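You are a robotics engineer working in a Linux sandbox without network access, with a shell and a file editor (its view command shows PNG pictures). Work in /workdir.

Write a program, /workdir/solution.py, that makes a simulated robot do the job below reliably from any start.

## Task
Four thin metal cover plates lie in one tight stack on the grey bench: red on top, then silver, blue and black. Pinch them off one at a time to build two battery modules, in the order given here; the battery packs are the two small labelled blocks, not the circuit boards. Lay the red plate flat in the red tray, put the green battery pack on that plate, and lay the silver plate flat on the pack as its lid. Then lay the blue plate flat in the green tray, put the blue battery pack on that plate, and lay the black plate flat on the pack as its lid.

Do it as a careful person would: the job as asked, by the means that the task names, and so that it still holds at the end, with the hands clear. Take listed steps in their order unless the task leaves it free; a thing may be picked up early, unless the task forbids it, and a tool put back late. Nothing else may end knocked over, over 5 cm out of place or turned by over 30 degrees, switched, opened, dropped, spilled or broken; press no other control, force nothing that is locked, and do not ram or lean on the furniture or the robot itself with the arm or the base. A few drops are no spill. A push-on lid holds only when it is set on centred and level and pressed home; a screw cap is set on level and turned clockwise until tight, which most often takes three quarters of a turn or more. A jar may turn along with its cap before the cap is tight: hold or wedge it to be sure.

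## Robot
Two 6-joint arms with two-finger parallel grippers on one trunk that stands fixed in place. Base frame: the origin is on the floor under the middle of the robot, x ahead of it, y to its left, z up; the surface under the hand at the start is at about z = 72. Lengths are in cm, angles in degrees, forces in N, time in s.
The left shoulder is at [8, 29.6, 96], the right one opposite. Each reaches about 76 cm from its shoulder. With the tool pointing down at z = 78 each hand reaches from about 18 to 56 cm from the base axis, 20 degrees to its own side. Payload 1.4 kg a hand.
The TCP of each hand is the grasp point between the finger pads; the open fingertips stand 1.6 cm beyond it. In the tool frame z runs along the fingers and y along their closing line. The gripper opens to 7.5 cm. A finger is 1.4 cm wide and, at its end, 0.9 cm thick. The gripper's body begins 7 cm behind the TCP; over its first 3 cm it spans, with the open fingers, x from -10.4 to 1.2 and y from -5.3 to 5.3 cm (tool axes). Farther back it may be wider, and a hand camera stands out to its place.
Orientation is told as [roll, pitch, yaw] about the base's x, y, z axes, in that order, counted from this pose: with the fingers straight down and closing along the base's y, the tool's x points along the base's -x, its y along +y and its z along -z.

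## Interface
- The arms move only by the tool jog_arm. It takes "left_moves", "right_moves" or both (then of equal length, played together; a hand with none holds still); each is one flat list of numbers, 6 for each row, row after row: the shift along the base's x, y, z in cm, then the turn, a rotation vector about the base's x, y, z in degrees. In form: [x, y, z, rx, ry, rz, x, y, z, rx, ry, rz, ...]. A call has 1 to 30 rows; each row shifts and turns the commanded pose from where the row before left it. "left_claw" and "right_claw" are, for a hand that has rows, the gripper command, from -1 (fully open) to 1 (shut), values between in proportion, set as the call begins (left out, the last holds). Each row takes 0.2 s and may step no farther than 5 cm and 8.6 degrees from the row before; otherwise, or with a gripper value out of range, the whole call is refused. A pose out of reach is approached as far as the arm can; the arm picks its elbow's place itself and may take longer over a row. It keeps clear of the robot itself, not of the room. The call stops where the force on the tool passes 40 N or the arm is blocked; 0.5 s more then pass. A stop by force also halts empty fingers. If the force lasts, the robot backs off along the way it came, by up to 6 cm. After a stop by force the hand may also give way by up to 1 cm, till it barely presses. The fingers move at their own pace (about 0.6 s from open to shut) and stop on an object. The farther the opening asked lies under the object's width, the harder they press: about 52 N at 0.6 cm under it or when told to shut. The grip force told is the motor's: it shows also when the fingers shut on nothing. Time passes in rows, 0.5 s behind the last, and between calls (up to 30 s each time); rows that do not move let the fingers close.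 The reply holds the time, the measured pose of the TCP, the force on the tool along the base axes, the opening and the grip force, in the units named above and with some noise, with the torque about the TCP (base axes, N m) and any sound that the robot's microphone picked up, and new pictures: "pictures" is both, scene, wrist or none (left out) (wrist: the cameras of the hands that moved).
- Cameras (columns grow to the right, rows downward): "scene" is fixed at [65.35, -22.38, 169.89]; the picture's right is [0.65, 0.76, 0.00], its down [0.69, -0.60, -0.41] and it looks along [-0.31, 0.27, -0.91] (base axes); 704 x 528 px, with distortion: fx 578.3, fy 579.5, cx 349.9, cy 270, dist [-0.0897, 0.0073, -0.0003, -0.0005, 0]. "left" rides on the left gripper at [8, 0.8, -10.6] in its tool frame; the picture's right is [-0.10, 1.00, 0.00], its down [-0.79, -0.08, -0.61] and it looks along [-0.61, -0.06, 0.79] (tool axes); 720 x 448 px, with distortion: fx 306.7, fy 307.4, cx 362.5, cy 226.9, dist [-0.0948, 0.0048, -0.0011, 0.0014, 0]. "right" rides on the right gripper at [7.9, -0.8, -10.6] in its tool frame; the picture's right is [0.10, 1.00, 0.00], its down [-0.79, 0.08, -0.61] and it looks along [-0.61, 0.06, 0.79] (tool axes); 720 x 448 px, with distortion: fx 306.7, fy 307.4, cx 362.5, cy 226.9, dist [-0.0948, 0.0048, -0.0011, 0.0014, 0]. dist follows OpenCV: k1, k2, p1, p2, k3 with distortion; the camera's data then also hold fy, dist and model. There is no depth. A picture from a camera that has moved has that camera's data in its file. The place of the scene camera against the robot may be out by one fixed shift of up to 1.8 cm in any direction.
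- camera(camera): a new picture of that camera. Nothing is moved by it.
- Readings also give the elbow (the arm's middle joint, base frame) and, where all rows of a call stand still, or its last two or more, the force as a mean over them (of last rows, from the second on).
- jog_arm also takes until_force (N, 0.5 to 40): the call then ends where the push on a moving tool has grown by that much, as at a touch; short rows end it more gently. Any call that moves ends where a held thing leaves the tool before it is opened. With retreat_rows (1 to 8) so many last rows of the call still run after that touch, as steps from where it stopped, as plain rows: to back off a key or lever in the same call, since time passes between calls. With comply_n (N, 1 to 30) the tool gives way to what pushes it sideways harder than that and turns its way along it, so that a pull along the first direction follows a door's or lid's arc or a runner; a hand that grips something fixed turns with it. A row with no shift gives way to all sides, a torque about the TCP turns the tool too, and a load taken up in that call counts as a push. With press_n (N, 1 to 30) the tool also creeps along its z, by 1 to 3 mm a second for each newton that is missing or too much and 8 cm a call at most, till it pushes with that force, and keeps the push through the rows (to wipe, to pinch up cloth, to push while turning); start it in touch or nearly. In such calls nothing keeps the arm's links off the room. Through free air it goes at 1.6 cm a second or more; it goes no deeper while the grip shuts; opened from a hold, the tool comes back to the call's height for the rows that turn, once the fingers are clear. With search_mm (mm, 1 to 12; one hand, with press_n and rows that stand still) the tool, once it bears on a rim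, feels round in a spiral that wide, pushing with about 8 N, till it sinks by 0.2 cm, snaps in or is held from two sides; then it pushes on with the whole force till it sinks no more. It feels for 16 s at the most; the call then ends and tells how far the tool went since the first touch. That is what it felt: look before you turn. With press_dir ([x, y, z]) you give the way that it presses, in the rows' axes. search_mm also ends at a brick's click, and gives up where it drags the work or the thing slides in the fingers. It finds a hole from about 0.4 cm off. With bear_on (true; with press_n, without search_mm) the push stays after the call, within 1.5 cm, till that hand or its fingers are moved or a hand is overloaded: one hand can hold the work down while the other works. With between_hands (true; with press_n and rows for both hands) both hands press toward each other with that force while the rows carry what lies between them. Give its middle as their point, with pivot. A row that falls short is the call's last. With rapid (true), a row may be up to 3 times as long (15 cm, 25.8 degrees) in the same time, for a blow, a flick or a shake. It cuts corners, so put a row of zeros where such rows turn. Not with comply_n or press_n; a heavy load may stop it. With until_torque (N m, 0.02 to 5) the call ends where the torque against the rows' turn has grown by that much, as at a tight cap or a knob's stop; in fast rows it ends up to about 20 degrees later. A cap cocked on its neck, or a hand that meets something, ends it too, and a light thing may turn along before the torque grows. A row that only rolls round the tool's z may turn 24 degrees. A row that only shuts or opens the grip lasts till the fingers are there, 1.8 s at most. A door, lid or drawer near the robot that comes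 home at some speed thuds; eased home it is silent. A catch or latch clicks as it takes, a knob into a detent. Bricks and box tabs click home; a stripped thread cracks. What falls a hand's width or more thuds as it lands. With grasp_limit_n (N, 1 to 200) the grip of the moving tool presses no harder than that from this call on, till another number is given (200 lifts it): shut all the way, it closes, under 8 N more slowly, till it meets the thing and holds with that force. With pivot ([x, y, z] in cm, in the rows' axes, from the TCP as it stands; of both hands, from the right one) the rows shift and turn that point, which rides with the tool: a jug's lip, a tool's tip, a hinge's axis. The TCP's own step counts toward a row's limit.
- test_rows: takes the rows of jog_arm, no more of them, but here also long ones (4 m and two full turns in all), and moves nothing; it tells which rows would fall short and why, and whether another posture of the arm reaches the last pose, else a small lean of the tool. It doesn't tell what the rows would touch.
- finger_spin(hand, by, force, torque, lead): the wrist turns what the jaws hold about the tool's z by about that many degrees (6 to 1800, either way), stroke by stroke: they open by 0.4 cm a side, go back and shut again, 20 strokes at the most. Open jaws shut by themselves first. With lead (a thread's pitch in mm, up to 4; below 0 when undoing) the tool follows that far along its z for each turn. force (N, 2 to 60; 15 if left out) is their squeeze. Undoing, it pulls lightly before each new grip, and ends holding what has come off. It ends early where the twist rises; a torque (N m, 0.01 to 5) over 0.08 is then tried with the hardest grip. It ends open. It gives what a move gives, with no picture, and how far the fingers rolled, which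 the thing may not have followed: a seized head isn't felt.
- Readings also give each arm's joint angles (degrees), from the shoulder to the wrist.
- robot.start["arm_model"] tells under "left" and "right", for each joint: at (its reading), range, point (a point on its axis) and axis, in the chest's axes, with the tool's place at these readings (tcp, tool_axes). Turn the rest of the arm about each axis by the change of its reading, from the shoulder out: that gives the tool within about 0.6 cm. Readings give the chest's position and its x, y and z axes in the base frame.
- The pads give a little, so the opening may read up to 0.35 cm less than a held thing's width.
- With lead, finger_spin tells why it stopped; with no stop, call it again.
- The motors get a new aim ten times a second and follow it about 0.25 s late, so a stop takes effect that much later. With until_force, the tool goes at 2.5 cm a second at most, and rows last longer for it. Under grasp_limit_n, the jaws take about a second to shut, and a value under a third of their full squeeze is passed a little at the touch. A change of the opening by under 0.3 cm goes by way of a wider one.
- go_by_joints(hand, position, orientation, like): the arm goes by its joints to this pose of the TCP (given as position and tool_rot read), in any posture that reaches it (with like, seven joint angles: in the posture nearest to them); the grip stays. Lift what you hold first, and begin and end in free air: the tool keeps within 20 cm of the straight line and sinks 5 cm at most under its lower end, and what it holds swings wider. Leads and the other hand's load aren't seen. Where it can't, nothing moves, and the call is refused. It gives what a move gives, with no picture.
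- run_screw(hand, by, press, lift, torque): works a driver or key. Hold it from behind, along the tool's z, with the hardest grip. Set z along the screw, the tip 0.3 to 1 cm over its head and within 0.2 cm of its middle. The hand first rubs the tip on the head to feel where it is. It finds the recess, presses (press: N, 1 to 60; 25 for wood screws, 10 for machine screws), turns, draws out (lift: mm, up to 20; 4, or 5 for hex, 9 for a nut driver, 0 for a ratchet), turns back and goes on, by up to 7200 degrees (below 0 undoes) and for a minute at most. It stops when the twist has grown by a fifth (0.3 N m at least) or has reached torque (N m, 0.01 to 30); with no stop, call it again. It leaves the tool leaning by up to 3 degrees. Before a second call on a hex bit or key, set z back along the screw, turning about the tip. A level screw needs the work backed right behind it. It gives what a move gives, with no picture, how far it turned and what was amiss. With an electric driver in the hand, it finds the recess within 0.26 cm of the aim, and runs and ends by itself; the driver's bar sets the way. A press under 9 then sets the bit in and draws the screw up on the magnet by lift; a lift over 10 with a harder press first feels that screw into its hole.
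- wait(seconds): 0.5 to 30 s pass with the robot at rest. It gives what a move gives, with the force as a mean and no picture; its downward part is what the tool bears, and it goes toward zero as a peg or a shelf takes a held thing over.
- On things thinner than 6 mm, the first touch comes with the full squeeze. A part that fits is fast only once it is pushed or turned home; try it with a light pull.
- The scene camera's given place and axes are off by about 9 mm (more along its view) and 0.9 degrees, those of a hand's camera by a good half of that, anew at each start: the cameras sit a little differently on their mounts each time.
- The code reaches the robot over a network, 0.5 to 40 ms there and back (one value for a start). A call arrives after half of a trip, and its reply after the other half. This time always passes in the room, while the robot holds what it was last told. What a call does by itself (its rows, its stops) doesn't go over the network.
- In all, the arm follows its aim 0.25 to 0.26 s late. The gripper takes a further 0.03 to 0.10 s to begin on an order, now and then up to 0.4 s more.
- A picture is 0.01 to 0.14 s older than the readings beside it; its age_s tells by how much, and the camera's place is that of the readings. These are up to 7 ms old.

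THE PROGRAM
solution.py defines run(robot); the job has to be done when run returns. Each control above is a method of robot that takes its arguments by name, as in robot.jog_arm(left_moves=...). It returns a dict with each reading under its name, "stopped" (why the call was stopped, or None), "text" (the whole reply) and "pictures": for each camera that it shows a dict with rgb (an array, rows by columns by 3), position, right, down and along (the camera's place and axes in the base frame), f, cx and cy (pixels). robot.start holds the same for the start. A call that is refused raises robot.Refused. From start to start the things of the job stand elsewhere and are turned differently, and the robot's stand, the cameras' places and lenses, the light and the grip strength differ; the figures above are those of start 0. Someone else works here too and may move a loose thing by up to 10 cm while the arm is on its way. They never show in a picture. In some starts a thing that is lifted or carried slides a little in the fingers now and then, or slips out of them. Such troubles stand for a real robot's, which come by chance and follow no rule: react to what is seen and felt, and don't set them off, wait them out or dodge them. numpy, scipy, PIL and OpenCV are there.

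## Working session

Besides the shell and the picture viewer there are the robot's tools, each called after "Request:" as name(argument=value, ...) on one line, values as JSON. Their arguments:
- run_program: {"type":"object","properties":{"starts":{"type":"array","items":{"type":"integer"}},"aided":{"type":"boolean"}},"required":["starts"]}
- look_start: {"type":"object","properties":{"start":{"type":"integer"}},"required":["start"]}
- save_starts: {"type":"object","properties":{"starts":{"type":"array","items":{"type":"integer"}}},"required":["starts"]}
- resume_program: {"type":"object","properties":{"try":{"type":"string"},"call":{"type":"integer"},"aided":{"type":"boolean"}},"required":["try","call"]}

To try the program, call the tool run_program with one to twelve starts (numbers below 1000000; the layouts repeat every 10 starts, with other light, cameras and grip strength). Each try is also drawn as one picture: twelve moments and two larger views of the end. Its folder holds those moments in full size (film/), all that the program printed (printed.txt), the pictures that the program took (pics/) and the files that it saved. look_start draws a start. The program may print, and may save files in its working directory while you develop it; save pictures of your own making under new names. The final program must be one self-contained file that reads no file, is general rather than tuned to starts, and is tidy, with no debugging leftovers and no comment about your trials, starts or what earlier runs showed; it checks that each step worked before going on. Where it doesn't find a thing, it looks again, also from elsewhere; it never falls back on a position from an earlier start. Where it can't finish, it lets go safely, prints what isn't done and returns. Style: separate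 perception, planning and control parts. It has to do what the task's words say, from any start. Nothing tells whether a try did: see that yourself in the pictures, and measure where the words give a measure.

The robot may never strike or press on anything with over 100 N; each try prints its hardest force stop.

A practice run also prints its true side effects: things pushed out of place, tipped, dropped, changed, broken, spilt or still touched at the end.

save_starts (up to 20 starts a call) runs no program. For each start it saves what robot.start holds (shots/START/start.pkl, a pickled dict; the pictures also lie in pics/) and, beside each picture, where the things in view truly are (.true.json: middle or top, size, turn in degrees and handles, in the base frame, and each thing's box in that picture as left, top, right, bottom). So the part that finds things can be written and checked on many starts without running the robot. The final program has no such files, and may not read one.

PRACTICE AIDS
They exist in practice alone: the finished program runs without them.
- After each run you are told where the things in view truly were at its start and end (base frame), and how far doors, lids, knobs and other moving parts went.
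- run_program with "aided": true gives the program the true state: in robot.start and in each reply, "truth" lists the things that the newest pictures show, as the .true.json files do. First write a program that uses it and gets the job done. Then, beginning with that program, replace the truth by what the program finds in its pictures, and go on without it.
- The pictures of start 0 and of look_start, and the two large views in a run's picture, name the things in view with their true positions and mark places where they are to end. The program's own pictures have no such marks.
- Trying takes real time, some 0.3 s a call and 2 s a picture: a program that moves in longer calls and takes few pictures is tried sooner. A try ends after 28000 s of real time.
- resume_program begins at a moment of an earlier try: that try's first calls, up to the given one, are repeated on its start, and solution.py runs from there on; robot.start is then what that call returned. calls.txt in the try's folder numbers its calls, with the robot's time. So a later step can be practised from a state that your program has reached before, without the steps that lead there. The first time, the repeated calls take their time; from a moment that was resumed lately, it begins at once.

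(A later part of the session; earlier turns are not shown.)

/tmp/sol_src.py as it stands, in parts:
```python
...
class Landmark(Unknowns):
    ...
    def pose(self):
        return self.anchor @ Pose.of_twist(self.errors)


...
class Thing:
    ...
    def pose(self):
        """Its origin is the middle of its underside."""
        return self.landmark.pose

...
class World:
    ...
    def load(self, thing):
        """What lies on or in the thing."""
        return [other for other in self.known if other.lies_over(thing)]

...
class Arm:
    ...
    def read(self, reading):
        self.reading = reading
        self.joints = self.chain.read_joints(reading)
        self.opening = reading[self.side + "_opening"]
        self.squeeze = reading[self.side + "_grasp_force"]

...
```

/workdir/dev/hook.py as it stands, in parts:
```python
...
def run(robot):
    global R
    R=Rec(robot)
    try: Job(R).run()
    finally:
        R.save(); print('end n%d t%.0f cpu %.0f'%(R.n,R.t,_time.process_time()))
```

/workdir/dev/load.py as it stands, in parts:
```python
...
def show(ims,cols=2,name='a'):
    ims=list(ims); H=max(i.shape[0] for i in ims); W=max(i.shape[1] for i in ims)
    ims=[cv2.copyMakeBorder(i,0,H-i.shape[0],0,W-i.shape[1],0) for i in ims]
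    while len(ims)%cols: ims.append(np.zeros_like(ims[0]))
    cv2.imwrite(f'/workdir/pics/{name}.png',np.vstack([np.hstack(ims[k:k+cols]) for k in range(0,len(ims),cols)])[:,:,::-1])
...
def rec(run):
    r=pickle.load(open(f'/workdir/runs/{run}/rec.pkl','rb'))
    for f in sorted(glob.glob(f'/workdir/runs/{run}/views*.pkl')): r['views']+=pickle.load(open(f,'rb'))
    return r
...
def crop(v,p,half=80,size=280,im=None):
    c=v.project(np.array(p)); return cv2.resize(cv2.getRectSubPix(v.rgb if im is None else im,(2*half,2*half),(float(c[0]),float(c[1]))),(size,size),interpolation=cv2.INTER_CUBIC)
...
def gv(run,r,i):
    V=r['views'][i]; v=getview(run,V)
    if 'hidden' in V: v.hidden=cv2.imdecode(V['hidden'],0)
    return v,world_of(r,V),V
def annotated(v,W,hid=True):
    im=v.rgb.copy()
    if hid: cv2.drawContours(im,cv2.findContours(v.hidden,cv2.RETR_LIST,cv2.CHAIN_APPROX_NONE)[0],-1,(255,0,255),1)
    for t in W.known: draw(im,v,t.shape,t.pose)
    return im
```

Request:
run_program(starts=[200,203,206,211,214,215], aided=true)

```text
start 200: the program ran to its end; ended at 640 s after 331 calls; force stops 0; side effects: none; picture: runs/036_start200/film.png
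truly, at the start (base frame, cm): aluminium plate middle [44.0, -27.0, 72.7], turned -90.0 degrees; red rework tray middle [46.4, 4.5, 73.2], turned 173.0 degrees; battery pack middle [43.0, 22.5, 73.1], turned -158.0 degrees; aluminium plate middle [44.0, -27.0, 72.5], turned -90.0 degrees; aluminium plate middle [44.0, -27.0, 72.3], turned -90.0 degrees; green pass tray middle [42.0, -13.0, 73.2], turned 0.0 degrees; battery pack middle [56.1, 25.4, 73.1], turned -132.0 degrees; aluminium plate middle [44.0, -27.0, 72.1], turned -90.0 degrees; circuit board middle [58.0, -27.0, 72.9], turned -86.0 degrees
truly, at the end (base frame, cm): aluminium plate middle [44.7, 4.6, 72.5], turned -67.0 degrees; red rework tray middle [46.4, 4.5, 73.2], turned 173.0 degrees; aluminium plate middle [44.4, 4.4, 74.9], turned -67.0 degrees; aluminium plate middle [42.3, -12.7, 72.5], turned -90.0 degrees; green pass tray middle [42.6, -13.0, 73.2], turned 0.0 degrees; battery pack middle [42.1, -12.8, 73.7], turned 180.0 degrees; aluminium plate middle [42.1, -12.9, 74.9], turned 90.0 degrees; flash button middle [59.2, -49.0, 77.2], slid to -0.0 (shut 0.0, open 0.4); engrave button middle [65.0, 45.0, 78.7], slid to -0.0 (shut 0.0, open 0.4); main switch middle [65.0, 55.0, 79.1], turned to 0.0 degrees (shut 0.0, open 90.0); inspect button middle [65.0, 37.0, 78.7], slid to -0.0 (shut 0.0, open 0.4); circuit board middle [58.0, -27.0, 72.9], turned -86.0 degrees; hex key middle [65.5, -31.0, 72.2], turned -85.0 degrees; tester lid middle [72.8, -52.0, 80.0], turned to -0.0 degrees (shut 0.0, open 100.0); sprung pin bed middle [73.0, -52.0, 76.8], slid to -0.0 (shut 0.0, open 0.1)
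truly, parts that move: engrave button slides from 0 (shut) to 4 (open) mm: -0 at the start, -0 to -0 on the way, -0 at the end; main switch turns from 0 (shut) to 90 (open) degrees: 0 at the start, 0 to 0 on the way, 0 at the end; inspect button slides from 0 (shut) to 4 (open) mm: -0 at the start, -0 to -0 on the way, -0 at the end; flash button slides from 0 (shut) to 4 (open) mm: -0 at the start, -0 to -0 on the way, -0 at the end; test button slides from 0 (shut) to 4 (open) mm: -0 at the start, -0 to -0 on the way, -0 at the end; tester lid clamp turns from 0 (shut) to 90 (open) degrees: 90 at the start, 90 to 90 on the way, 90 at the end; kitchen scale tare button slides from 0 (shut) to 2 (open) mm: -0 at the start, -0 to -0 on the way, -0 at the end; reset button slides from 0 (shut) to 4 (open) mm: -0 at the start, -0 to -0 on the way, -0 at the end
the right arm stopped: stopped in row 5 (right hand): the held thing left the tool; the commanded pose is now the measured one
FORCED DROP of the black plate at n278 [-2.18  3.89  0.    0.    0.   44.28]
DRAG the black plate n286 [ 44.63 -11.67  74.01] tilt 21 to [ 45.24 -15.12  73.81]
end n331 t640 cpu 97

start 203: the program ran to its end; ended at 1101 s after 521 calls; force stops 0; side effects: none; picture: runs/036_start203/film.png
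truly, at the start (base frame, cm): aluminium plate middle [44.0, -22.0, 72.7], turned -90.0 degrees; red rework tray middle [32.7, 10.6, 73.2], turned 174.0 degrees; battery pack middle [29.0, 31.6, 73.1], turned 121.0 degrees; aluminium plate middle [44.0, -22.0, 72.5], turned -90.0 degrees; aluminium plate middle [44.0, -22.0, 72.3], turned -90.0 degrees; green pass tray middle [41.4, -6.1, 73.2], turned -178.0 degrees; battery pack middle [57.9, 16.7, 73.1], turned -116.0 degrees; aluminium plate middle [44.0, -22.0, 72.1], turned -90.0 degrees; flash button middle [59.2, -44.0, 77.2], slid to -0.0 (shut 0.0, open 0.4); test button middle [59.2, -39.0, 77.2], slid to -0.0 (shut 0.0, open 0.4); inspect button middle [65.0, 42.0, 78.7], slid to -0.0 (shut 0.0, open 0.4); circuit board middle [58.0, -22.0, 72.9], turned -86.0 degrees; tester lid clamp middle [67.1, -56.8, 81.7], turned to 90.0 degrees (shut 0.0, open 90.0)
truly, at the end (base frame, cm): aluminium plate middle [30.3, 11.3, 72.5], turned -1.0 degrees; red rework tray middle [32.4, 11.2, 73.2], turned 179.0 degrees; aluminium plate middle [30.2, 11.4, 74.9], turned -1.0 degrees; aluminium plate middle [41.3, -5.8, 72.5], turned -89.0 degrees; green pass tray middle [41.7, -5.9, 73.2], turned -178.0 degrees; battery pack middle [40.8, -5.8, 73.7], turned -180.0 degrees; aluminium plate middle [40.7, -6.1, 74.9], turned -90.0 degrees; flash button middle [59.2, -44.0, 77.2], slid to -0.0 (shut 0.0, open 0.4); test button middle [59.2, -39.0, 77.2], slid to -0.0 (shut 0.0, open 0.4); engrave button middle [65.0, 50.0, 78.7], slid to -0.0 (shut 0.0, open 0.4); inspect button middle [65.0, 42.0, 78.7], slid to -0.0 (shut 0.0, open 0.4); main switch middle [65.0, 60.0, 79.1], turned to 0.0 degrees (shut 0.0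, open 90.0); tester lid clamp middle [67.1, -56.8, 81.7], turned to 90.0 degrees (shut 0.0, open 90.0); circuit board middle [58.0, -22.0, 72.9], turned -86.0 degrees; reset button middle [73.0, 39.5, 78.7], slid to -0.0 (shut 0.0, open 0.4)
truly, parts that move: flash button slides from 0 (shut) to 4 (open) mm: -0 at the start, -0 to -0 on the way, -0 at the end; test button slides from 0 (shut) to 4 (open) mm: -0 at the start, -0 to -0 on the way, -0 at the end; inspect button slides from 0 (shut) to 4 (open) mm: -0 at the start, -0 to -0 on the way, -0 at the end; tester lid clamp turns from 0 (shut) to 90 (open) degrees: 90 at the start, 90 to 90 on the way, 90 at the end; engrave button slides from 0 (shut) to 4 (open) mm: -0 at the start, -0 to -0 on the way, -0 at the end; main switch turns from 0 (shut) to 90 (open) degrees: 0 at the start, 0 to 0 on the way, 0 at the end; tester lid turns from 0 (shut) to 100 (open) degrees: -0 at the start, -0 to -0 on the way, -0 at the end; reset button slides from 0 (shut) to 4 (open) mm: -0 at the start, -0 to -0 on the way, -0 at the end
the right arm stopped: stopped in row 7 (right hand): the held thing left the tool; the commanded pose is now the measured one
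DRAG the red plate n66 [ 45.05 -16.24  72.48] tilt 6 to [ 41.55 -16.24  72.51]
the left arm stopped: stopped in row 12 (left hand): the held thing left the tool; the commanded pose is now the measured one
the green pack is not where it was
the right arm stopped: stopped in row 7 (right hand): the held thing left the tool; the commanded pose is now the measured one
DRAG the silver plate n220 [ 44.74 -15.85  72.12] tilt 2 to [ 37.74 -15.85  72.  ]
the fingers did not close well on the blue plate
FORCED DROP of the blue plate at n341 [-2.79  3.01  0.    0.    0.   -7.66]
FORCED DROP of the blue pack at n387 [  3.97   3.94   0.     0.     0.   -12.44]
FORCED DROP of the black plate at n451 [ -2.08  -2.43   0.     0.     0.   -12.79]
DRAG the black plate n459 [37.65 -2.76 74.27] tilt 1 to [36.79  2.16 74.55]
the black plate is not where it was
end n521 t1101 cpu 304

start 206: the program ran to its end; ended at 562 s after 297 calls; force stops 0; side effects: none; picture: runs/036_start206/film.png
truly, at the start (base frame, cm): aluminium plate middle [44.0, -27.0, 72.7], turned -90.0 degrees; red rework tray middle [43.3, 8.1, 73.2], turned 19.0 degrees; battery pack middle [33.9, 29.2, 73.1], turned 43.0 degrees; aluminium plate middle [44.0, -27.0, 72.5], turned -90.0 degrees; aluminium plate middle [44.0, -27.0, 72.3], turned -90.0 degrees; green pass tray middle [47.2, -12.3, 73.2], turned -4.0 degrees; battery pack middle [60.3, 13.8, 73.1], turned -31.0 degrees; aluminium plate middle [44.0, -27.0, 72.1], turned -90.0 degrees; inspect button middle [65.0, 37.0, 78.7], slid to -0.0 (shut 0.0, open 0.4); circuit board middle [58.0, -27.0, 72.9], turned -86.0 degrees; engrave button middle [65.0, 45.0, 78.7], slid to -0.0 (shut 0.0, open 0.4); reset button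 middle [73.0, 34.5, 78.7], slid to -0.0 (shut 0.0, open 0.4); hex key middle [65.5, -31.0, 72.2], turned -85.0 degrees; test button middle [59.2, -44.0, 77.2], slid to -0.0 (shut 0.0, open 0.4); main switch middle [65.0, 55.0, 79.1], turned to 0.0 degrees (shut 0.0, open 90.0); flash button middle [59.2, -49.0, 77.2], slid to -0.0 (shut 0.0, open 0.4)
truly, at the end (base frame, cm): aluminium plate middle [42.1, 8.1, 72.5], turned -57.0 degrees; red rework tray middle [43.3, 8.1, 73.2], turned 19.0 degrees; battery pack middle [39.1, 20.7, 73.1], turned 45.0 degrees; aluminium plate middle [37.9, 4.7, 72.5], turned -60.0 degrees; aluminium plate middle [44.0, -27.0, 72.3], turned -90.0 degrees; green pass tray middle [47.2, -12.3, 73.2], turned -4.0 degrees; battery pack middle [60.3, 13.8, 73.1], turned -31.0 degrees; aluminium plate middle [44.0, -27.0, 72.1], turned -90.0 degrees; flash button middle [59.2, -49.0, 77.2], slid to -0.0 (shut 0.0, open 0.4); test button middle [59.2, -44.0, 77.2], slid to -0.0 (shut 0.0, open 0.4); inspect button middle [65.0, 37.0, 78.7], slid to -0.0 (shut 0.0, open 0.4); circuit board middle [58.0, -27.0, 72.9], turned -86.0 degrees; tester lid clamp middle [67.1, -61.8, 81.7], turned to 90.0 degrees (shut 0.0, open 90.0); hex key middle [65.5, -31.0, 72.2], turned -85.0 degrees; tester lid middle [72.8, -52.0, 80.0], turned to -0.0 degrees (shut 0.0, open 100.0)
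truly, parts that move: inspect button slides from 0 (shut) to 4 (open) mm: -0 at the start, -0 to -0 on the way, -0 at the end; engrave button slides from 0 (shut) to 4 (open) mm: -0 at the start, -0 to -0 on the way, -0 at the end; reset button slides from 0 (shut) to 4 (open) mm: -0 at the start, -0 to -0 on the way, -0 at the end; test button slides from 0 (shut) to 4 (open) mm: -0 at the start, -0 to -0 on the way, -0 at the end; main switch turns from 0 (shut) to 90 (open) degrees: 0 at the start, 0 to 0 on the way, 0 at the end; flash button slides from 0 (shut) to 4 (open) mm: -0 at the start, -0 to -0 on the way, -0 at the end; tester lid clamp turns from 0 (shut) to 90 (open) degrees: 90 at the start, 90 to 90 on the way, 90 at the end; kitchen scale tare button slides from 0 (shut) to 2 (open) mm: -0 at the start, -0 to -0 on the way, -0 at the end
the right hand does not settle
the right arm stopped: stopped in row 11 (right hand): the held thing left the tool; the commanded pose is now the measured one
the right arm stopped: stopped in row 2 (right hand): the held thing left the tool; the commanded pose is now the measured one
the right hand does not settle
FORCED DROP of the silver plate at n231 [ 1.94  3.31  0.    0.    0.   15.41]
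DRAG the silver plate n240 [37.38  6.62 72.51] tilt 2 to [37.64  5.14 72.4 ]
ASIDE the green pack False
there is no way to take the silver plate
there is no way to take the silver plate
there is no way to take the silver plate
there is no way to take the silver plate
there is no way to take the silver plate
there is no way to take the silver plate
there is no way to take the silver plate
there is no way to take the silver plate
there is no way to take the silver plate
there is no way to take the silver plate
there is no way to take the silver plate
there is no way to take the silver plate
there is no way to take the silver plate
there is no way to take the silver plate
there is no way to take the silver plate
there is no way to take the silver plate
there is no way to take the silver plate
there is no way to take the silver plate
Not done: the green pack on the red plate.
Not done: the silver plate on the green pack.
Not done: the blue plate on the green tray.
Not done: the blue pack on the blue plate.
Not done: the black plate on the blue pack.
end n297 t547 cpu 94

start 211: the program ran to its end; ended at 619 s after 330 calls; force stops 0; side effects: none; picture: runs/036_start211/film.png
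truly, at the start (base frame, cm): aluminium plate middle [44.0, -27.0, 72.7], turned -90.0 degrees; red rework tray middle [33.6, 4.8, 73.2], turned -2.0 degrees; battery pack middle [47.9, 22.4, 73.1], turned 20.0 degrees; aluminium plate middle [44.0, -27.0, 72.5], turned -90.0 degrees; aluminium plate middle [44.0, -27.0, 72.3], turned -90.0 degrees; green pass tray middle [42.0, -13.0, 73.2], turned 0.0 degrees; battery pack middle [53.3, 5.0, 73.1], turned 2.0 degrees; aluminium plate middle [44.0, -27.0, 72.1], turned -90.0 degrees; flash button middle [59.2, -49.0, 77.2], slid to -0.0 (shut 0.0, open 0.4); test button middle [59.2, -44.0, 77.2], slid to -0.0 (shut 0.0, open 0.4); inspect button middle [65.0, 37.0, 78.7], slid to -0.0 (shut 0.0, open 0.4); tester lid clamp middle [67.1, -61.8, 81.7], turned to 90.0 degrees (shut 0.0, open 90.0); circuit board middle [58.0, -27.0, 72.9], turned -86.0 degrees; engrave button middle [65.0, 45.0, 78.7], slid to -0.0 (shut 0.0, open 0.4); reset button middle [73.0, 34.5, 78.7], slid to -0.0 (shut 0.0, open 0.4); tester lid middle [72.8, -52.0, 80.0], turned to -0.0 degrees (shut 0.0, open 100.0)
truly, at the end (base frame, cm): aluminium plate middle [38.3, 5.7, 72.5], turned -92.0 degrees; red rework tray middle [33.6, 4.8, 73.2], turned -2.0 degrees; aluminium plate middle [38.2, 5.6, 74.9], turned -91.0 degrees; aluminium plate middle [40.1, -12.6, 72.5], turned -89.0 degrees; green pass tray middle [42.2, -13.0, 73.2], turned 0.0 degrees; battery pack middle [38.4, -26.2, 73.1], turned 0.0 degrees; aluminium plate middle [35.1, -13.4, 72.6], turned -90.0 degrees; flash button middle [59.2, -49.0, 77.2], slid to -0.0 (shut 0.0, open 0.4); test button middle [59.2, -44.0, 77.2], slid to -0.0 (shut 0.0, open 0.4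); engrave button middle [65.0, 45.0, 78.7], slid to -0.0 (shut 0.0, open 0.4); main switch middle [65.0, 55.0, 79.1], turned to 0.0 degrees (shut 0.0, open 90.0); circuit board middle [58.0, -27.0, 72.9], turned -86.0 degrees; inspect button middle [65.0, 37.0, 78.7], slid to -0.0 (shut 0.0, open 0.4); tester lid clamp middle [67.1, -61.8, 81.7], turned to 90.0 degrees (shut 0.0, open 90.0); hex key middle [65.5, -31.0, 72.2], turned -85.0 degrees
truly, parts that move: flash button slides from 0 (shut) to 4 (open) mm: -0 at the start, -0 to -0 on the way, -0 at the end; test button slides from 0 (shut) to 4 (open) mm: -0 at the start, -0 to -0 on the way, -0 at the end; inspect button slides from 0 (shut) to 4 (open) mm: -0 at the start, -0 to -0 on the way, -0 at the end; tester lid clamp turns from 0 (shut) to 90 (open) degrees: 90 at the start, 90 to 90 on the way, 90 at the end; engrave button slides from 0 (shut) to 4 (open) mm: -0 at the start, -0 to -0 on the way, -0 at the end; reset button slides from 0 (shut) to 4 (open) mm: -0 at the start, -0 to -0 on the way, -0 at the end; tester lid turns from 0 (shut) to 100 (open) degrees: -0 at the start, -0 to -0 on the way, -0 at the end; main switch turns from 0 (shut) to 90 (open) degrees: 0 at the start, 0 to 0 on the way, 0 at the end
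the red plate is not where it was
DRAG the red plate n76 [40.77  3.83 72.4 ] tilt 0 to [38.86  5.44 72.4 ]
FORCED DROP of the green pack at n114 [-2.84  2.67  0.    0.    0.   44.99]
FORCED DROP of the black plate at n280 [ 1.85  2.43  0.    0.    0.   38.48]
ASIDE the blue pack False
there is no way to take the black plate
there is no way to take the black plate
there is no way to take the black plate
there is no way to take the black plate
there is no way to take the black plate
there is no way to take the black plate
there is no way to take the black plate
there is no way to take the black plate
there is no way to take the black plate
there is no way to take the black plate
there is no way to take the black plate
there is no way to take the black plate
there is no way to take the black plate
there is no way to take the black plate
there is no way to take the black plate
there is no way to take the black plate
there is no way to take the black plate
there is no way to take the black plate
there is no way to take the black plate
there is no way to take the black plate
there is no way to take the black plate
Not done: the blue pack on the blue plate.
Not done: the black plate on the blue pack.
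end n330 t602 cpu 129

start 214: the program ran to its end; ended at 1384 s after 631 calls; force stops 0; side effects: fail tray was pushed out of place; plate doesn't lie flat; picture: runs/036_start214/film.png
truly, at the start (base frame, cm): aluminium plate middle [44.0, -27.0, 72.7], turned -90.0 degrees; red rework tray middle [36.7, 6.7, 73.2], turned 98.0 degrees; battery pack middle [45.4, 34.8, 73.1], turned -132.0 degrees; aluminium plate middle [44.0, -27.0, 72.5], turned -90.0 degrees; aluminium plate middle [44.0, -27.0, 72.3], turned -90.0 degrees; green pass tray middle [42.0, -13.0, 73.2], turned 0.0 degrees; battery pack middle [52.5, 16.1, 73.1], turned 24.0 degrees; aluminium plate middle [44.0, -27.0, 72.1], turned -90.0 degrees; circuit board middle [58.0, -27.0, 72.9], turned -86.0 degrees; hex key middle [65.5, -31.0, 72.2], turned -85.0 degrees; test button middle [59.2, -44.0, 77.2], slid to -0.0 (shut 0.0, open 0.4); flash button middle [59.2, -49.0, 77.2], slid to -0.0 (shut 0.0, open 0.4)
truly, at the end (base frame, cm): aluminium plate middle [33.9, 11.4, 72.5], turned -88.0 degrees; red rework tray middle [33.8, 11.0, 73.2], turned 92.0 degrees; aluminium plate middle [33.7, 11.3, 74.9], turned -89.0 degrees; aluminium plate middle [43.2, -10.8, 72.5], turned -91.0 degrees; green pass tray middle [43.2, -11.1, 73.2], turned -2.0 degrees; battery pack middle [43.2, -10.4, 73.7], turned 2.0 degrees; aluminium plate middle [38.0, -12.3, 73.9], turned -48.0 degrees; flash button middle [59.2, -49.0, 77.2], slid to -0.0 (shut 0.0, open 0.4); test button middle [59.2, -44.0, 77.2], slid to -0.0 (shut 0.0, open 0.4); engrave button middle [65.0, 45.0, 78.7], slid to -0.0 (shut 0.0, open 0.4); main switch middle [65.0, 55.0, 79.1], turned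 to 0.0 degrees (shut 0.0, open 90.0); inspect button middle [65.0, 37.0, 78.7], slid to -0.0 (shut 0.0, open 0.4); circuit board middle [58.0, -27.0, 72.9], turned -86.0 degrees; tester lid clamp middle [67.1, -61.8, 81.7], turned to 90.0 degrees (shut 0.0, open 90.0); hex key middle [65.5, -31.0, 72.2], turned -85.0 degrees; tester lid middle [72.8, -52.0, 80.0], turned to -0.0 degrees (shut 0.0, open 100.0)
truly, parts that move: test button slides from 0 (shut) to 4 (open) mm: -0 at the start, -0 to -0 on the way, -0 at the end; flash button slides from 0 (shut) to 4 (open) mm: -0 at the start, -0 to -0 on the way, -0 at the end; engrave button slides from 0 (shut) to 4 (open) mm: -0 at the start, -0 to -0 on the way, -0 at the end; main switch turns from 0 (shut) to 90 (open) degrees: 0 at the start, 0 to 0 on the way, 0 at the end; inspect button slides from 0 (shut) to 4 (open) mm: -0 at the start, -0 to -0 on the way, -0 at the end; tester lid clamp turns from 0 (shut) to 90 (open) degrees: 90 at the start, 90 to 90 on the way, 90 at the end; tester lid turns from 0 (shut) to 100 (open) degrees: -0 at the start, -0 to -0 on the way, -0 at the end; kitchen scale tare button slides from 0 (shut) to 2 (open) mm: -0 at the start, -0 to -0 on the way, -0 at the end
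the right arm stopped: stopped in row 10 (right hand): the held thing left the tool; the commanded pose is now the measured one
the left arm stopped: stopped in row 13 (left hand): the held thing left the tool; the commanded pose is now the measured one
DRAG the green pack n132 [42.76 15.6  73.47] tilt 46 to [43.62 20.52 72.  ]
the left hand does not settle
FORCED DROP of the silver plate at n225 [ 3.64  3.73  0.    0.    0.   -2.4 ]
DRAG the silver plate n237 [31.65  9.58 74.66] tilt 3 to [30.78 14.51 74.53]
DRAG the silver plate n256 [30.66 13.73 73.51] tilt 23 to [29.79 18.65 74.5 ]
the silver plate is not where it was
DRAG the silver plate n272 [30.59 13.81 74.01] tilt 36 to [29.72 18.73 74.51]
the silver plate is not where it was
ASIDE the green pack False
DRAG the silver plate n327 [29.7  15.26 72.48] tilt 2 to [33.53 12.05 72.53]
ASIDE the silver plate False
FORCED DROP of the blue pack at n512 [  4.4    2.33   0.     0.     0.   -38.37]
FORCED DROP of the black plate at n573 [-3.68  3.32  0.    0.    0.   24.57]
DRAG the black plate n581 [ 37.75 -13.36  73.66] tilt 20 to [ 38.01 -11.89  73.81]
the fingers did not get down to the black plate
DRAG the black plate n593 [ 37.77 -13.34  73.62] tilt 20 to [ 38.03 -11.86  73.81]
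there is no way to take the black plate
there is no way to take the black plate
there is no way to take the black plate
there is no way to take the black plate
there is no way to take the black plate
there is no way to take the black plate
there is no way to take the black plate
there is no way to take the black plate
there is no way to take the black plate
there is no way to take the black plate
there is no way to take the black plate
there is no way to take the black plate
there is no way to take the black plate
there is no way to take the black plate
there is no way to take the black plate
there is no way to take the black plate
there is no way to take the black plate
there is no way to take the black plate
there is no way to take the black plate
Not done: the black plate on the blue pack.
end n631 t1372 cpu 406

start 215: the program ran to its end; ended at 1012 s after 480 calls; force stops 0; side effects: none; picture: runs/036_start215/film.png
truly, at the start (base frame, cm): aluminium plate middle [44.0, -27.0, 72.7], turned -90.0 degrees; red rework tray middle [36.2, 2.9, 73.2], turned 1.0 degrees; battery pack middle [33.4, 20.8, 73.1], turned 143.0 degrees; aluminium plate middle [44.0, -27.0, 72.5], turned -90.0 degrees; aluminium plate middle [44.0, -27.0, 72.3], turned -90.0 degrees; green pass tray middle [42.0, -13.0, 73.2], turned 0.0 degrees; battery pack middle [50.4, 22.6, 73.1], turned -68.0 degrees; aluminium plate middle [44.0, -27.0, 72.1], turned -90.0 degrees; test button middle [59.2, -44.0, 77.2], slid to -0.0 (shut 0.0, open 0.4); flash button middle [59.2, -49.0, 77.2], slid to -0.0 (shut 0.0, open 0.4)
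truly, at the end (base frame, cm): aluminium plate middle [34.5, 0.8, 72.5], turned 1.0 degrees; red rework tray middle [36.2, 2.9, 73.2], turned 1.0 degrees; aluminium plate middle [34.6, 0.5, 74.9], turned 1.0 degrees; aluminium plate middle [39.9, -13.3, 72.5], turned -90.0 degrees; green pass tray middle [42.4, -13.0, 73.2], turned 0.0 degrees; battery pack middle [39.6, -13.4, 73.7], turned 180.0 degrees; aluminium plate middle [39.5, -13.3, 74.9], turned -90.0 degrees; engrave button middle [65.0, 45.0, 78.7], slid to -0.0 (shut 0.0, open 0.4); main switch middle [65.0, 55.0, 79.1], turned to 0.0 degrees (shut 0.0, open 90.0); inspect button middle [65.0, 37.0, 78.7], slid to -0.0 (shut 0.0, open 0.4); circuit board middle [58.0, -27.0, 72.9], turned -86.0 degrees; tester lid clamp middle [67.1, -61.8, 81.7], turned to 90.0 degrees (shut 0.0, open 90.0); hex key middle [65.5, -31.0, 72.2], turned -85.0 degrees; tester lid middle [72.8, -52.0, 80.0], turned to -0.0 degrees (shut 0.0, open 100.0)
truly, parts that move: test button slides from 0 (shut) to 4 (open) mm: -0 at the start, -0 to -0 on the way, -0 at the end; flash button slides from 0 (shut) to 4 (open) mm: -0 at the start, -0 to -0 on the way, -0 at the end; engrave button slides from 0 (shut) to 4 (open) mm: -0 at the start, -0 to -0 on the way, -0 at the end; main switch turns from 0 (shut) to 90 (open) degrees: 0 at the start, 0 to 0 on the way, 0 at the end; inspect button slides from 0 (shut) to 4 (open) mm: -0 at the start, -0 to -0 on the way, -0 at the end; tester lid clamp turns from 0 (shut) to 90 (open) degrees: 90 at the start, 90 to 90 on the way, 90 at the end; tester lid turns from 0 (shut) to 100 (open) degrees: -0 at the start, -0 to -0 on the way, -0 at the end; kitchen scale tare button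 slides from 0 (shut) to 2 (open) mm: -0 at the start, -0 to -0 on the way, -0 at the end
the red tray is not where it was
FORCED DROP of the red plate at n66 [-3.09 -4.94  0.    0.    0.   13.42]
DRAG the red plate n74 [32.49 -1.66 73.51] tilt 27 to [33.09  1.78 72.4 ]
DRAG the red plate n92 [32.73 -0.4  72.4 ] tilt 0 to [31.48  1.76 72.4 ]
FORCED DROP of the green pack at n133 [ -1.74   3.26   0.     0.     0.   -33.41]
DRAG the green pack n141 [30.77  5.66 72.5 ] tilt 3 to [32.18  6.18 72.5 ]
DRAG the green pack n159 [31.83  6.14 72.4 ] tilt 0 to [38.41  3.75 72.5 ]
FORCED DROP of the silver plate at n230 [ 0.28  4.76  0.    0.    0.   -0.18]
DRAG the silver plate n238 [33.7  -4.3  74.53] tilt 0 to [35.2  -4.3  73.95]
DRAG the silver plate n256 [34.87 -4.26 74.53] tilt 0 to [36.37 -4.26 73.95]
DRAG the silver plate n274 [36.12 -4.3  74.54] tilt 0 to [37.62 -4.3  73.91]
DRAG the silver plate n292 [37.66 -4.27 74.54] tilt 0 to [36.16 -4.27 73.95]
FORCED DROP of the blue plate at n378 [ 4.94 -2.68  0.    0.    0.   14.88]
end n480 t1012 cpu 233
```

```bash
cd /workdir; cat dev/sv.py dev/lg.sh; for s in 206 211 214; do echo == $s; grep -n "look v" runs/036_start$s/out.txt | tail -32 | head -14 | cut -c1-60; done
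```

```text
exec(open('/workdir/dev/load.py').read())
run=sys.argv[1]; r=rec(run); ims=[]
for i in sys.argv[2:]:
    v,W,V=gv(run,r,int(i.rstrip('r'))); im=v.rgb.copy() if i.endswith('r') else annotated(v,W); cv2.putText(im,i,(5,20),0,.7,(255,255,0),2); ims.append(im)
show(ims,2 if len(ims)>1 else 1)
#!/bin/bash
# lg.sh RUN from-regex [lines]
grep -v 'give\|module cpu' /workdir/runs/$1/out.txt | awk '/^  look/{v=$2; next} {print v, $0}' | awk '!/track .* True vis .* sup (0\.9|1\.0)/ || /tilt [1-9]/' | grep -v 'track the .* tray True' | awk -v p="$2" '$0~p{f=1} f' | head -${3:-60} | cut -c1-150
== 206
124:  look v40 right n227 t433 cpu 0.1
125:  look v41 right n229 t438 cpu 0.8
130:  look v42 left n236 t455 cpu 0.4
132:  look v43 left n238 t459 cpu 0.9
136:  look v44 scene n240 t466 cpu 0.2
139:  look v45 left n243 t473 cpu 0.9
141:  look v46 left n245 t476 cpu 1.0
145:  look v47 left n254 t492 cpu 1.0
147:  look v48 left n256 t497 cpu 1.0
152:  look v49 scene n258 t508 cpu 0.2
155:  look v50 scene n259 t508 cpu 0.1
158:  look v51 left n262 t516 cpu 0.5
160:  look v52 left n264 t518 cpu 0.5
165:  look v53 left n278 t541 cpu 0.5
== 211
161:  look v57 right n254 t501 cpu 0.1
163:  look v58 right n256 t503 cpu 0.1
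167:  look v59 right n270 t520 cpu 0.1
172:  look v60 right n278 t536 cpu 0.6
177:  look v61 right n284 t548 cpu 1.2
179:  look v62 right n286 t552 cpu 1.0
183:  look v63 scene n288 t559 cpu 0.1
186:  look v64 scene n289 t559 cpu 0.1
189:  look v65 right n292 t568 cpu 1.1
191:  look v66 right n294 t572 cpu 0.7
197:  look v67 right n308 t595 cpu 0.5
200:  look v68 scene n310 t602 cpu 0.1
203:  look v69 scene n311 t602 cpu 0.1
206:  look v70 scene n312 t602 cpu 0.1
== 214
386:  look v123 right n563 t1258 cpu 0.1
391:  look v124 right n569 t1270 cpu 2.0
396:  look v125 right n577 t1286 cpu 1.0
398:  look v126 right n579 t1292 cpu 0.7
402:  look v127 scene n581 t1299 cpu 0.1
405:  look v128 right n584 t1304 cpu 1.0
407:  look v129 right n586 t1308 cpu 0.8
411:  look v130 scene n593 t1322 cpu 0.2
414:  look v131 right n596 t1328 cpu 0.7
416:  look v132 right n598 t1331 cpu 1.1
420:  look v133 right n606 t1345 cpu 1.5
422:  look v134 right n609 t1354 cpu 1.1
424:  look v135 right n611 t1363 cpu 1.9
428:  look v136 scene n613 t1372 cpu 0.1
```

```bash
cd /workdir; cat > dev/mv.py <<'E'
exec(open('/workdir/dev/load.py').read())
# mv.py run:view[:thing] ... crops around a thing
ims=[]; C={}
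for a in sys.argv[1:]:
    run,i,*name=a.split(':'); r=C.setdefault(run,None) or rec(run); C[run]=r
    v,W,V=gv(run,r,int(i)); im=annotated(v,W,False)
    if name:
        t=[t for t in W.things if name[0] in str(t)][0]; im=crop(v,t.pose.p,150,420,im)
    else: im=cv2.resize(im,(420,261),interpolation=cv2.INTER_AREA)
    cv2.putText(im,run[-3:]+':'+i,(5,20),0,.7,(255,255,0),2); ims.append(im)
show(ims,3)
E
python3 dev/mv.py "036_start206:43:red tray" "036_start206:48:red tray" "036_start206:53:red tray" "036_start211:62:green tray" "036_start211:66:green tray" "036_start214:126:green tray" "036_start214:132:green tray" "036_start214:134:green tray" "036_start214:135:green tray"; bash dev/lg.sh 036_start206 "FORCED" 30;  bash dev/lg.sh 036_start211 "FORCED DROP of the black" 20; bash dev/lg.sh 036_start214 "FORCED DROP of the black" 32
```

```text
v41 FORCED DROP of the silver plate at n231 [ 1.94  3.31  0.    0.    0.   15.41]
v41   let go n231 t443 [-0.93 -3.    4.21  0.5   0.05 15.21]
v41  FIND the silver plate n232 [29.3  48.3  -1.92 17.08]
v42     seek the silver plate  True cpu 1.6 merit 1.00 vis 1.00 at [37.32  6.61 72.5 ] err [-0.38  0.3   0.  ] yaw 1 tilt 2/2
v43     track the silver plate True vis 0.81 sup 1.00 sur 0 err [-0.34  0.29  0.  ] yaw 1 tilt 2/2
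v43     track the red plate None  err [-0.21  0.32 -0.  ] yaw 1 tilt 0/0
v44   dragplan cpu 0.4 ('left', array([  -1.51,    1.16,    0.2 ,    1.45,    2.52, -119.62]))
v44 DRAG the silver plate n240 [37.38  6.62 72.51] tilt 2 to [37.64  5.14 72.4 ]
v45     track the silver plate True vis 0.58 sup 1.00 sur 1 err [-0.33  0.31  0.  ] yaw 1 tilt 2/2
v46     track the silver plate True vis 0.51 sup 0.99 sur 0 err [-0.33  0.32  0.01] yaw 1 tilt 2/2
v46  FIND the silver plate n251 [33.64 41.64  1.14  9.14]
v47     seek the silver plate  True cpu 1.6 merit 0.94 vis 0.82 at [37.68  4.99 72.4 ] err [-0.21  0.28 -0.  ] yaw -0 tilt 0/0
v48     track the red plate False  err [-0.19  0.34 -0.  ] yaw 1 tilt 0/0
v48     seek the red plate  False cpu 3.2 merit 0.47 vis 1.00 at [47.32 13.81 74.52] 
v49   dragplan cpu 0.2 None
v49 ASIDE the green pack False
v50   spare cpu 0.8 [ 39.  21.  72.   0.   0. 135.]
v50  TAKE the green pack n259 t508 left deep risk 0.0 strain 0.0 [  0.    0.    0.6   0.    0.  180. ]
v52     track the green pack True vis 1.00 sup 0.88 sur 1 err [-0.27  0.37 -0.01] yaw 0 tilt 0/0
v52   clasp True n266 t523 [-0.1   0.08 -0.49  0.    0.35  0.09] 3.75 34.8
v52   let go n273 t535 [-0.16 -0.04  0.02 -0.25  0.71  0.06]
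v53   RESULT the green pack [ 0.14  0.05 -0.   -0.   -0.03  0.04]
v54   dragplan cpu 0.1 None
v54 there is no way to take the silver plate
v55   dragplan cpu 0.2 None
v55 there is no way to take the silver plate
v56   dragplan cpu 0.2 None
v56 there is no way to take the silver plate
v57   dragplan cpu 0.2 None
v57 there is no way to take the silver plate
v60 FORCED DROP of the black plate at n280 [ 1.85  2.43  0.    0.    0.   38.48]
v60   let go n280 t541 [  -1.1    -2.99    3.5   -29.59    9.98 -138.93]
v60  FIND the black plate n281 [ 27.99  46.99 -20.55  -1.55]
v61     seek the black plate  True cpu 1.6 merit 0.86 vis 0.61 at [ 35.6  -13.89  72.4 ] err [ 0.41 -0.49 -0.1 ] yaw 0 tilt 0/2
v62     track the blue plate None  err [ 0.41 -0.49 -0.01] yaw -0 tilt 0/0
v63   dragplan cpu 0.1 None
v63 ASIDE the blue pack False
v64   spare cpu 1.2 [ 39. -27.  72.   0.   0.  90.]
v64  TAKE the blue pack n289 t559 right deep risk 0.0 strain 0.0 [0.  0.  0.6 0.  0.  0. ]
v66   clasp True n296 t577 [ 0.17  0.11 -0.12  0.07 -0.11 -0.05] 3.74 29.8
v66   let go n303 t589 [ 0.31  0.32  0.02  0.63 -0.14 -0.05]
v67   RESULT the blue pack [ 0.31  0.28 -0.   -0.    0.02  0.29]
v68   dragplan cpu 0.1 None
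v68 there is no way to take the black plate
v69   dragplan cpu 0.1 None
v69 there is no way to take the black plate
v70   dragplan cpu 0.1 None
v70 there is no way to take the black plate
v71   dragplan cpu 0.1 None
v71 there is no way to take the black plate
v124 FORCED DROP of the black plate at n573 [-3.68  3.32  0.    0.    0.   24.57]
v124   let go n573 t1279 [-3.4   3.71  3.07  0.2   0.42 24.53]
v124  FIND the black plate n574 [ 29.62  48.62 -23.3   -4.3 ]
v125     seek the black plate  True cpu 3.0 merit 0.91 vis 0.91 at [ 37.74 -13.53  73.91] err [-0.26 -0.19 -0.1 ] yaw -1 tilt 21/20
v126     track the black plate True vis 1.00 sup 1.00 sur 5 err [-0.28 -0.04 -0.24] yaw -0 tilt 20/20
v126     track the blue plate None  err [-0.32 -0.   -0.05] yaw 0 tilt 0/0
v127   dragplan cpu 0.3 ('right', array([   1.51,    1.16,    0.2 ,   22.92,   -9.37, -129.11]))
v127 DRAG the black plate n581 [ 37.75 -13.36  73.66] tilt 20 to [ 38.01 -11.89  73.81]
v128     track the black plate True vis 0.53 sup 1.00 sur 0 err [-0.27 -0.01 -0.28] yaw -0 tilt 20/20
v129     track the black plate True vis 0.52 sup 1.00 sur 0 err [-0.26 -0.01 -0.28] yaw -0 tilt 20/20
v129 the fingers did not get down to the black plate
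v130   dragplan cpu 0.3 ('right', array([  1.51,   1.16,   0.2 ,  17.99, -13.11, -99.68]))
v130 DRAG the black plate n593 [ 37.77 -13.34  73.62] tilt 20 to [ 38.03 -11.86  73.81]
v131     track the black plate True vis 0.43 sup 1.00 sur 7 err [-0.14  0.35 -0.3 ] yaw -0 tilt 19/19
v132     track the black plate True vis 0.38 sup 0.98 sur 8 err [-0.12  0.32 -0.31] yaw -0 tilt 19/19
v132  FIND the black plate n603 [ 34.03  42.03 -15.86  -7.86]
v133     seek the black plate  False cpu 2.7 merit 0.49 vis 1.00 at [ 37.68 -12.18  74.63] 
v134     seek the black plate  True cpu 4.9 merit 0.84 vis 1.00 at [ 37.9  -12.42  73.46] err [-0.14 -0.13 -0.33] yaw 0 tilt 19/17
v135     track the black plate True vis 1.00 sup 0.94 sur 5 err [-0.18 -0.02 -0.26] yaw 1 tilt 18/17
v135     track the blue pack True vis 0.71 sup 0.80 sur 4 err [-0.51  0.13 -0.04] yaw -3 tilt 0/0
v135     track the blue plate None  err [-0.32  0.3  -0.05] yaw 0 tilt 0/0
v136   dragplan cpu 0.2 None
v136 there is no way to take the black plate
v137   dragplan cpu 0.1 None
v137 there is no way to take the black plate
v138   dragplan cpu 0.1 None
v138 there is no way to take the black plate
v139   dragplan cpu 0.1 None
v139 there is no way to take the black plate
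v140   dragplan cpu 0.2 None
v140 there is no way to take the black plate
v141   dragplan cpu 0.1 None
```

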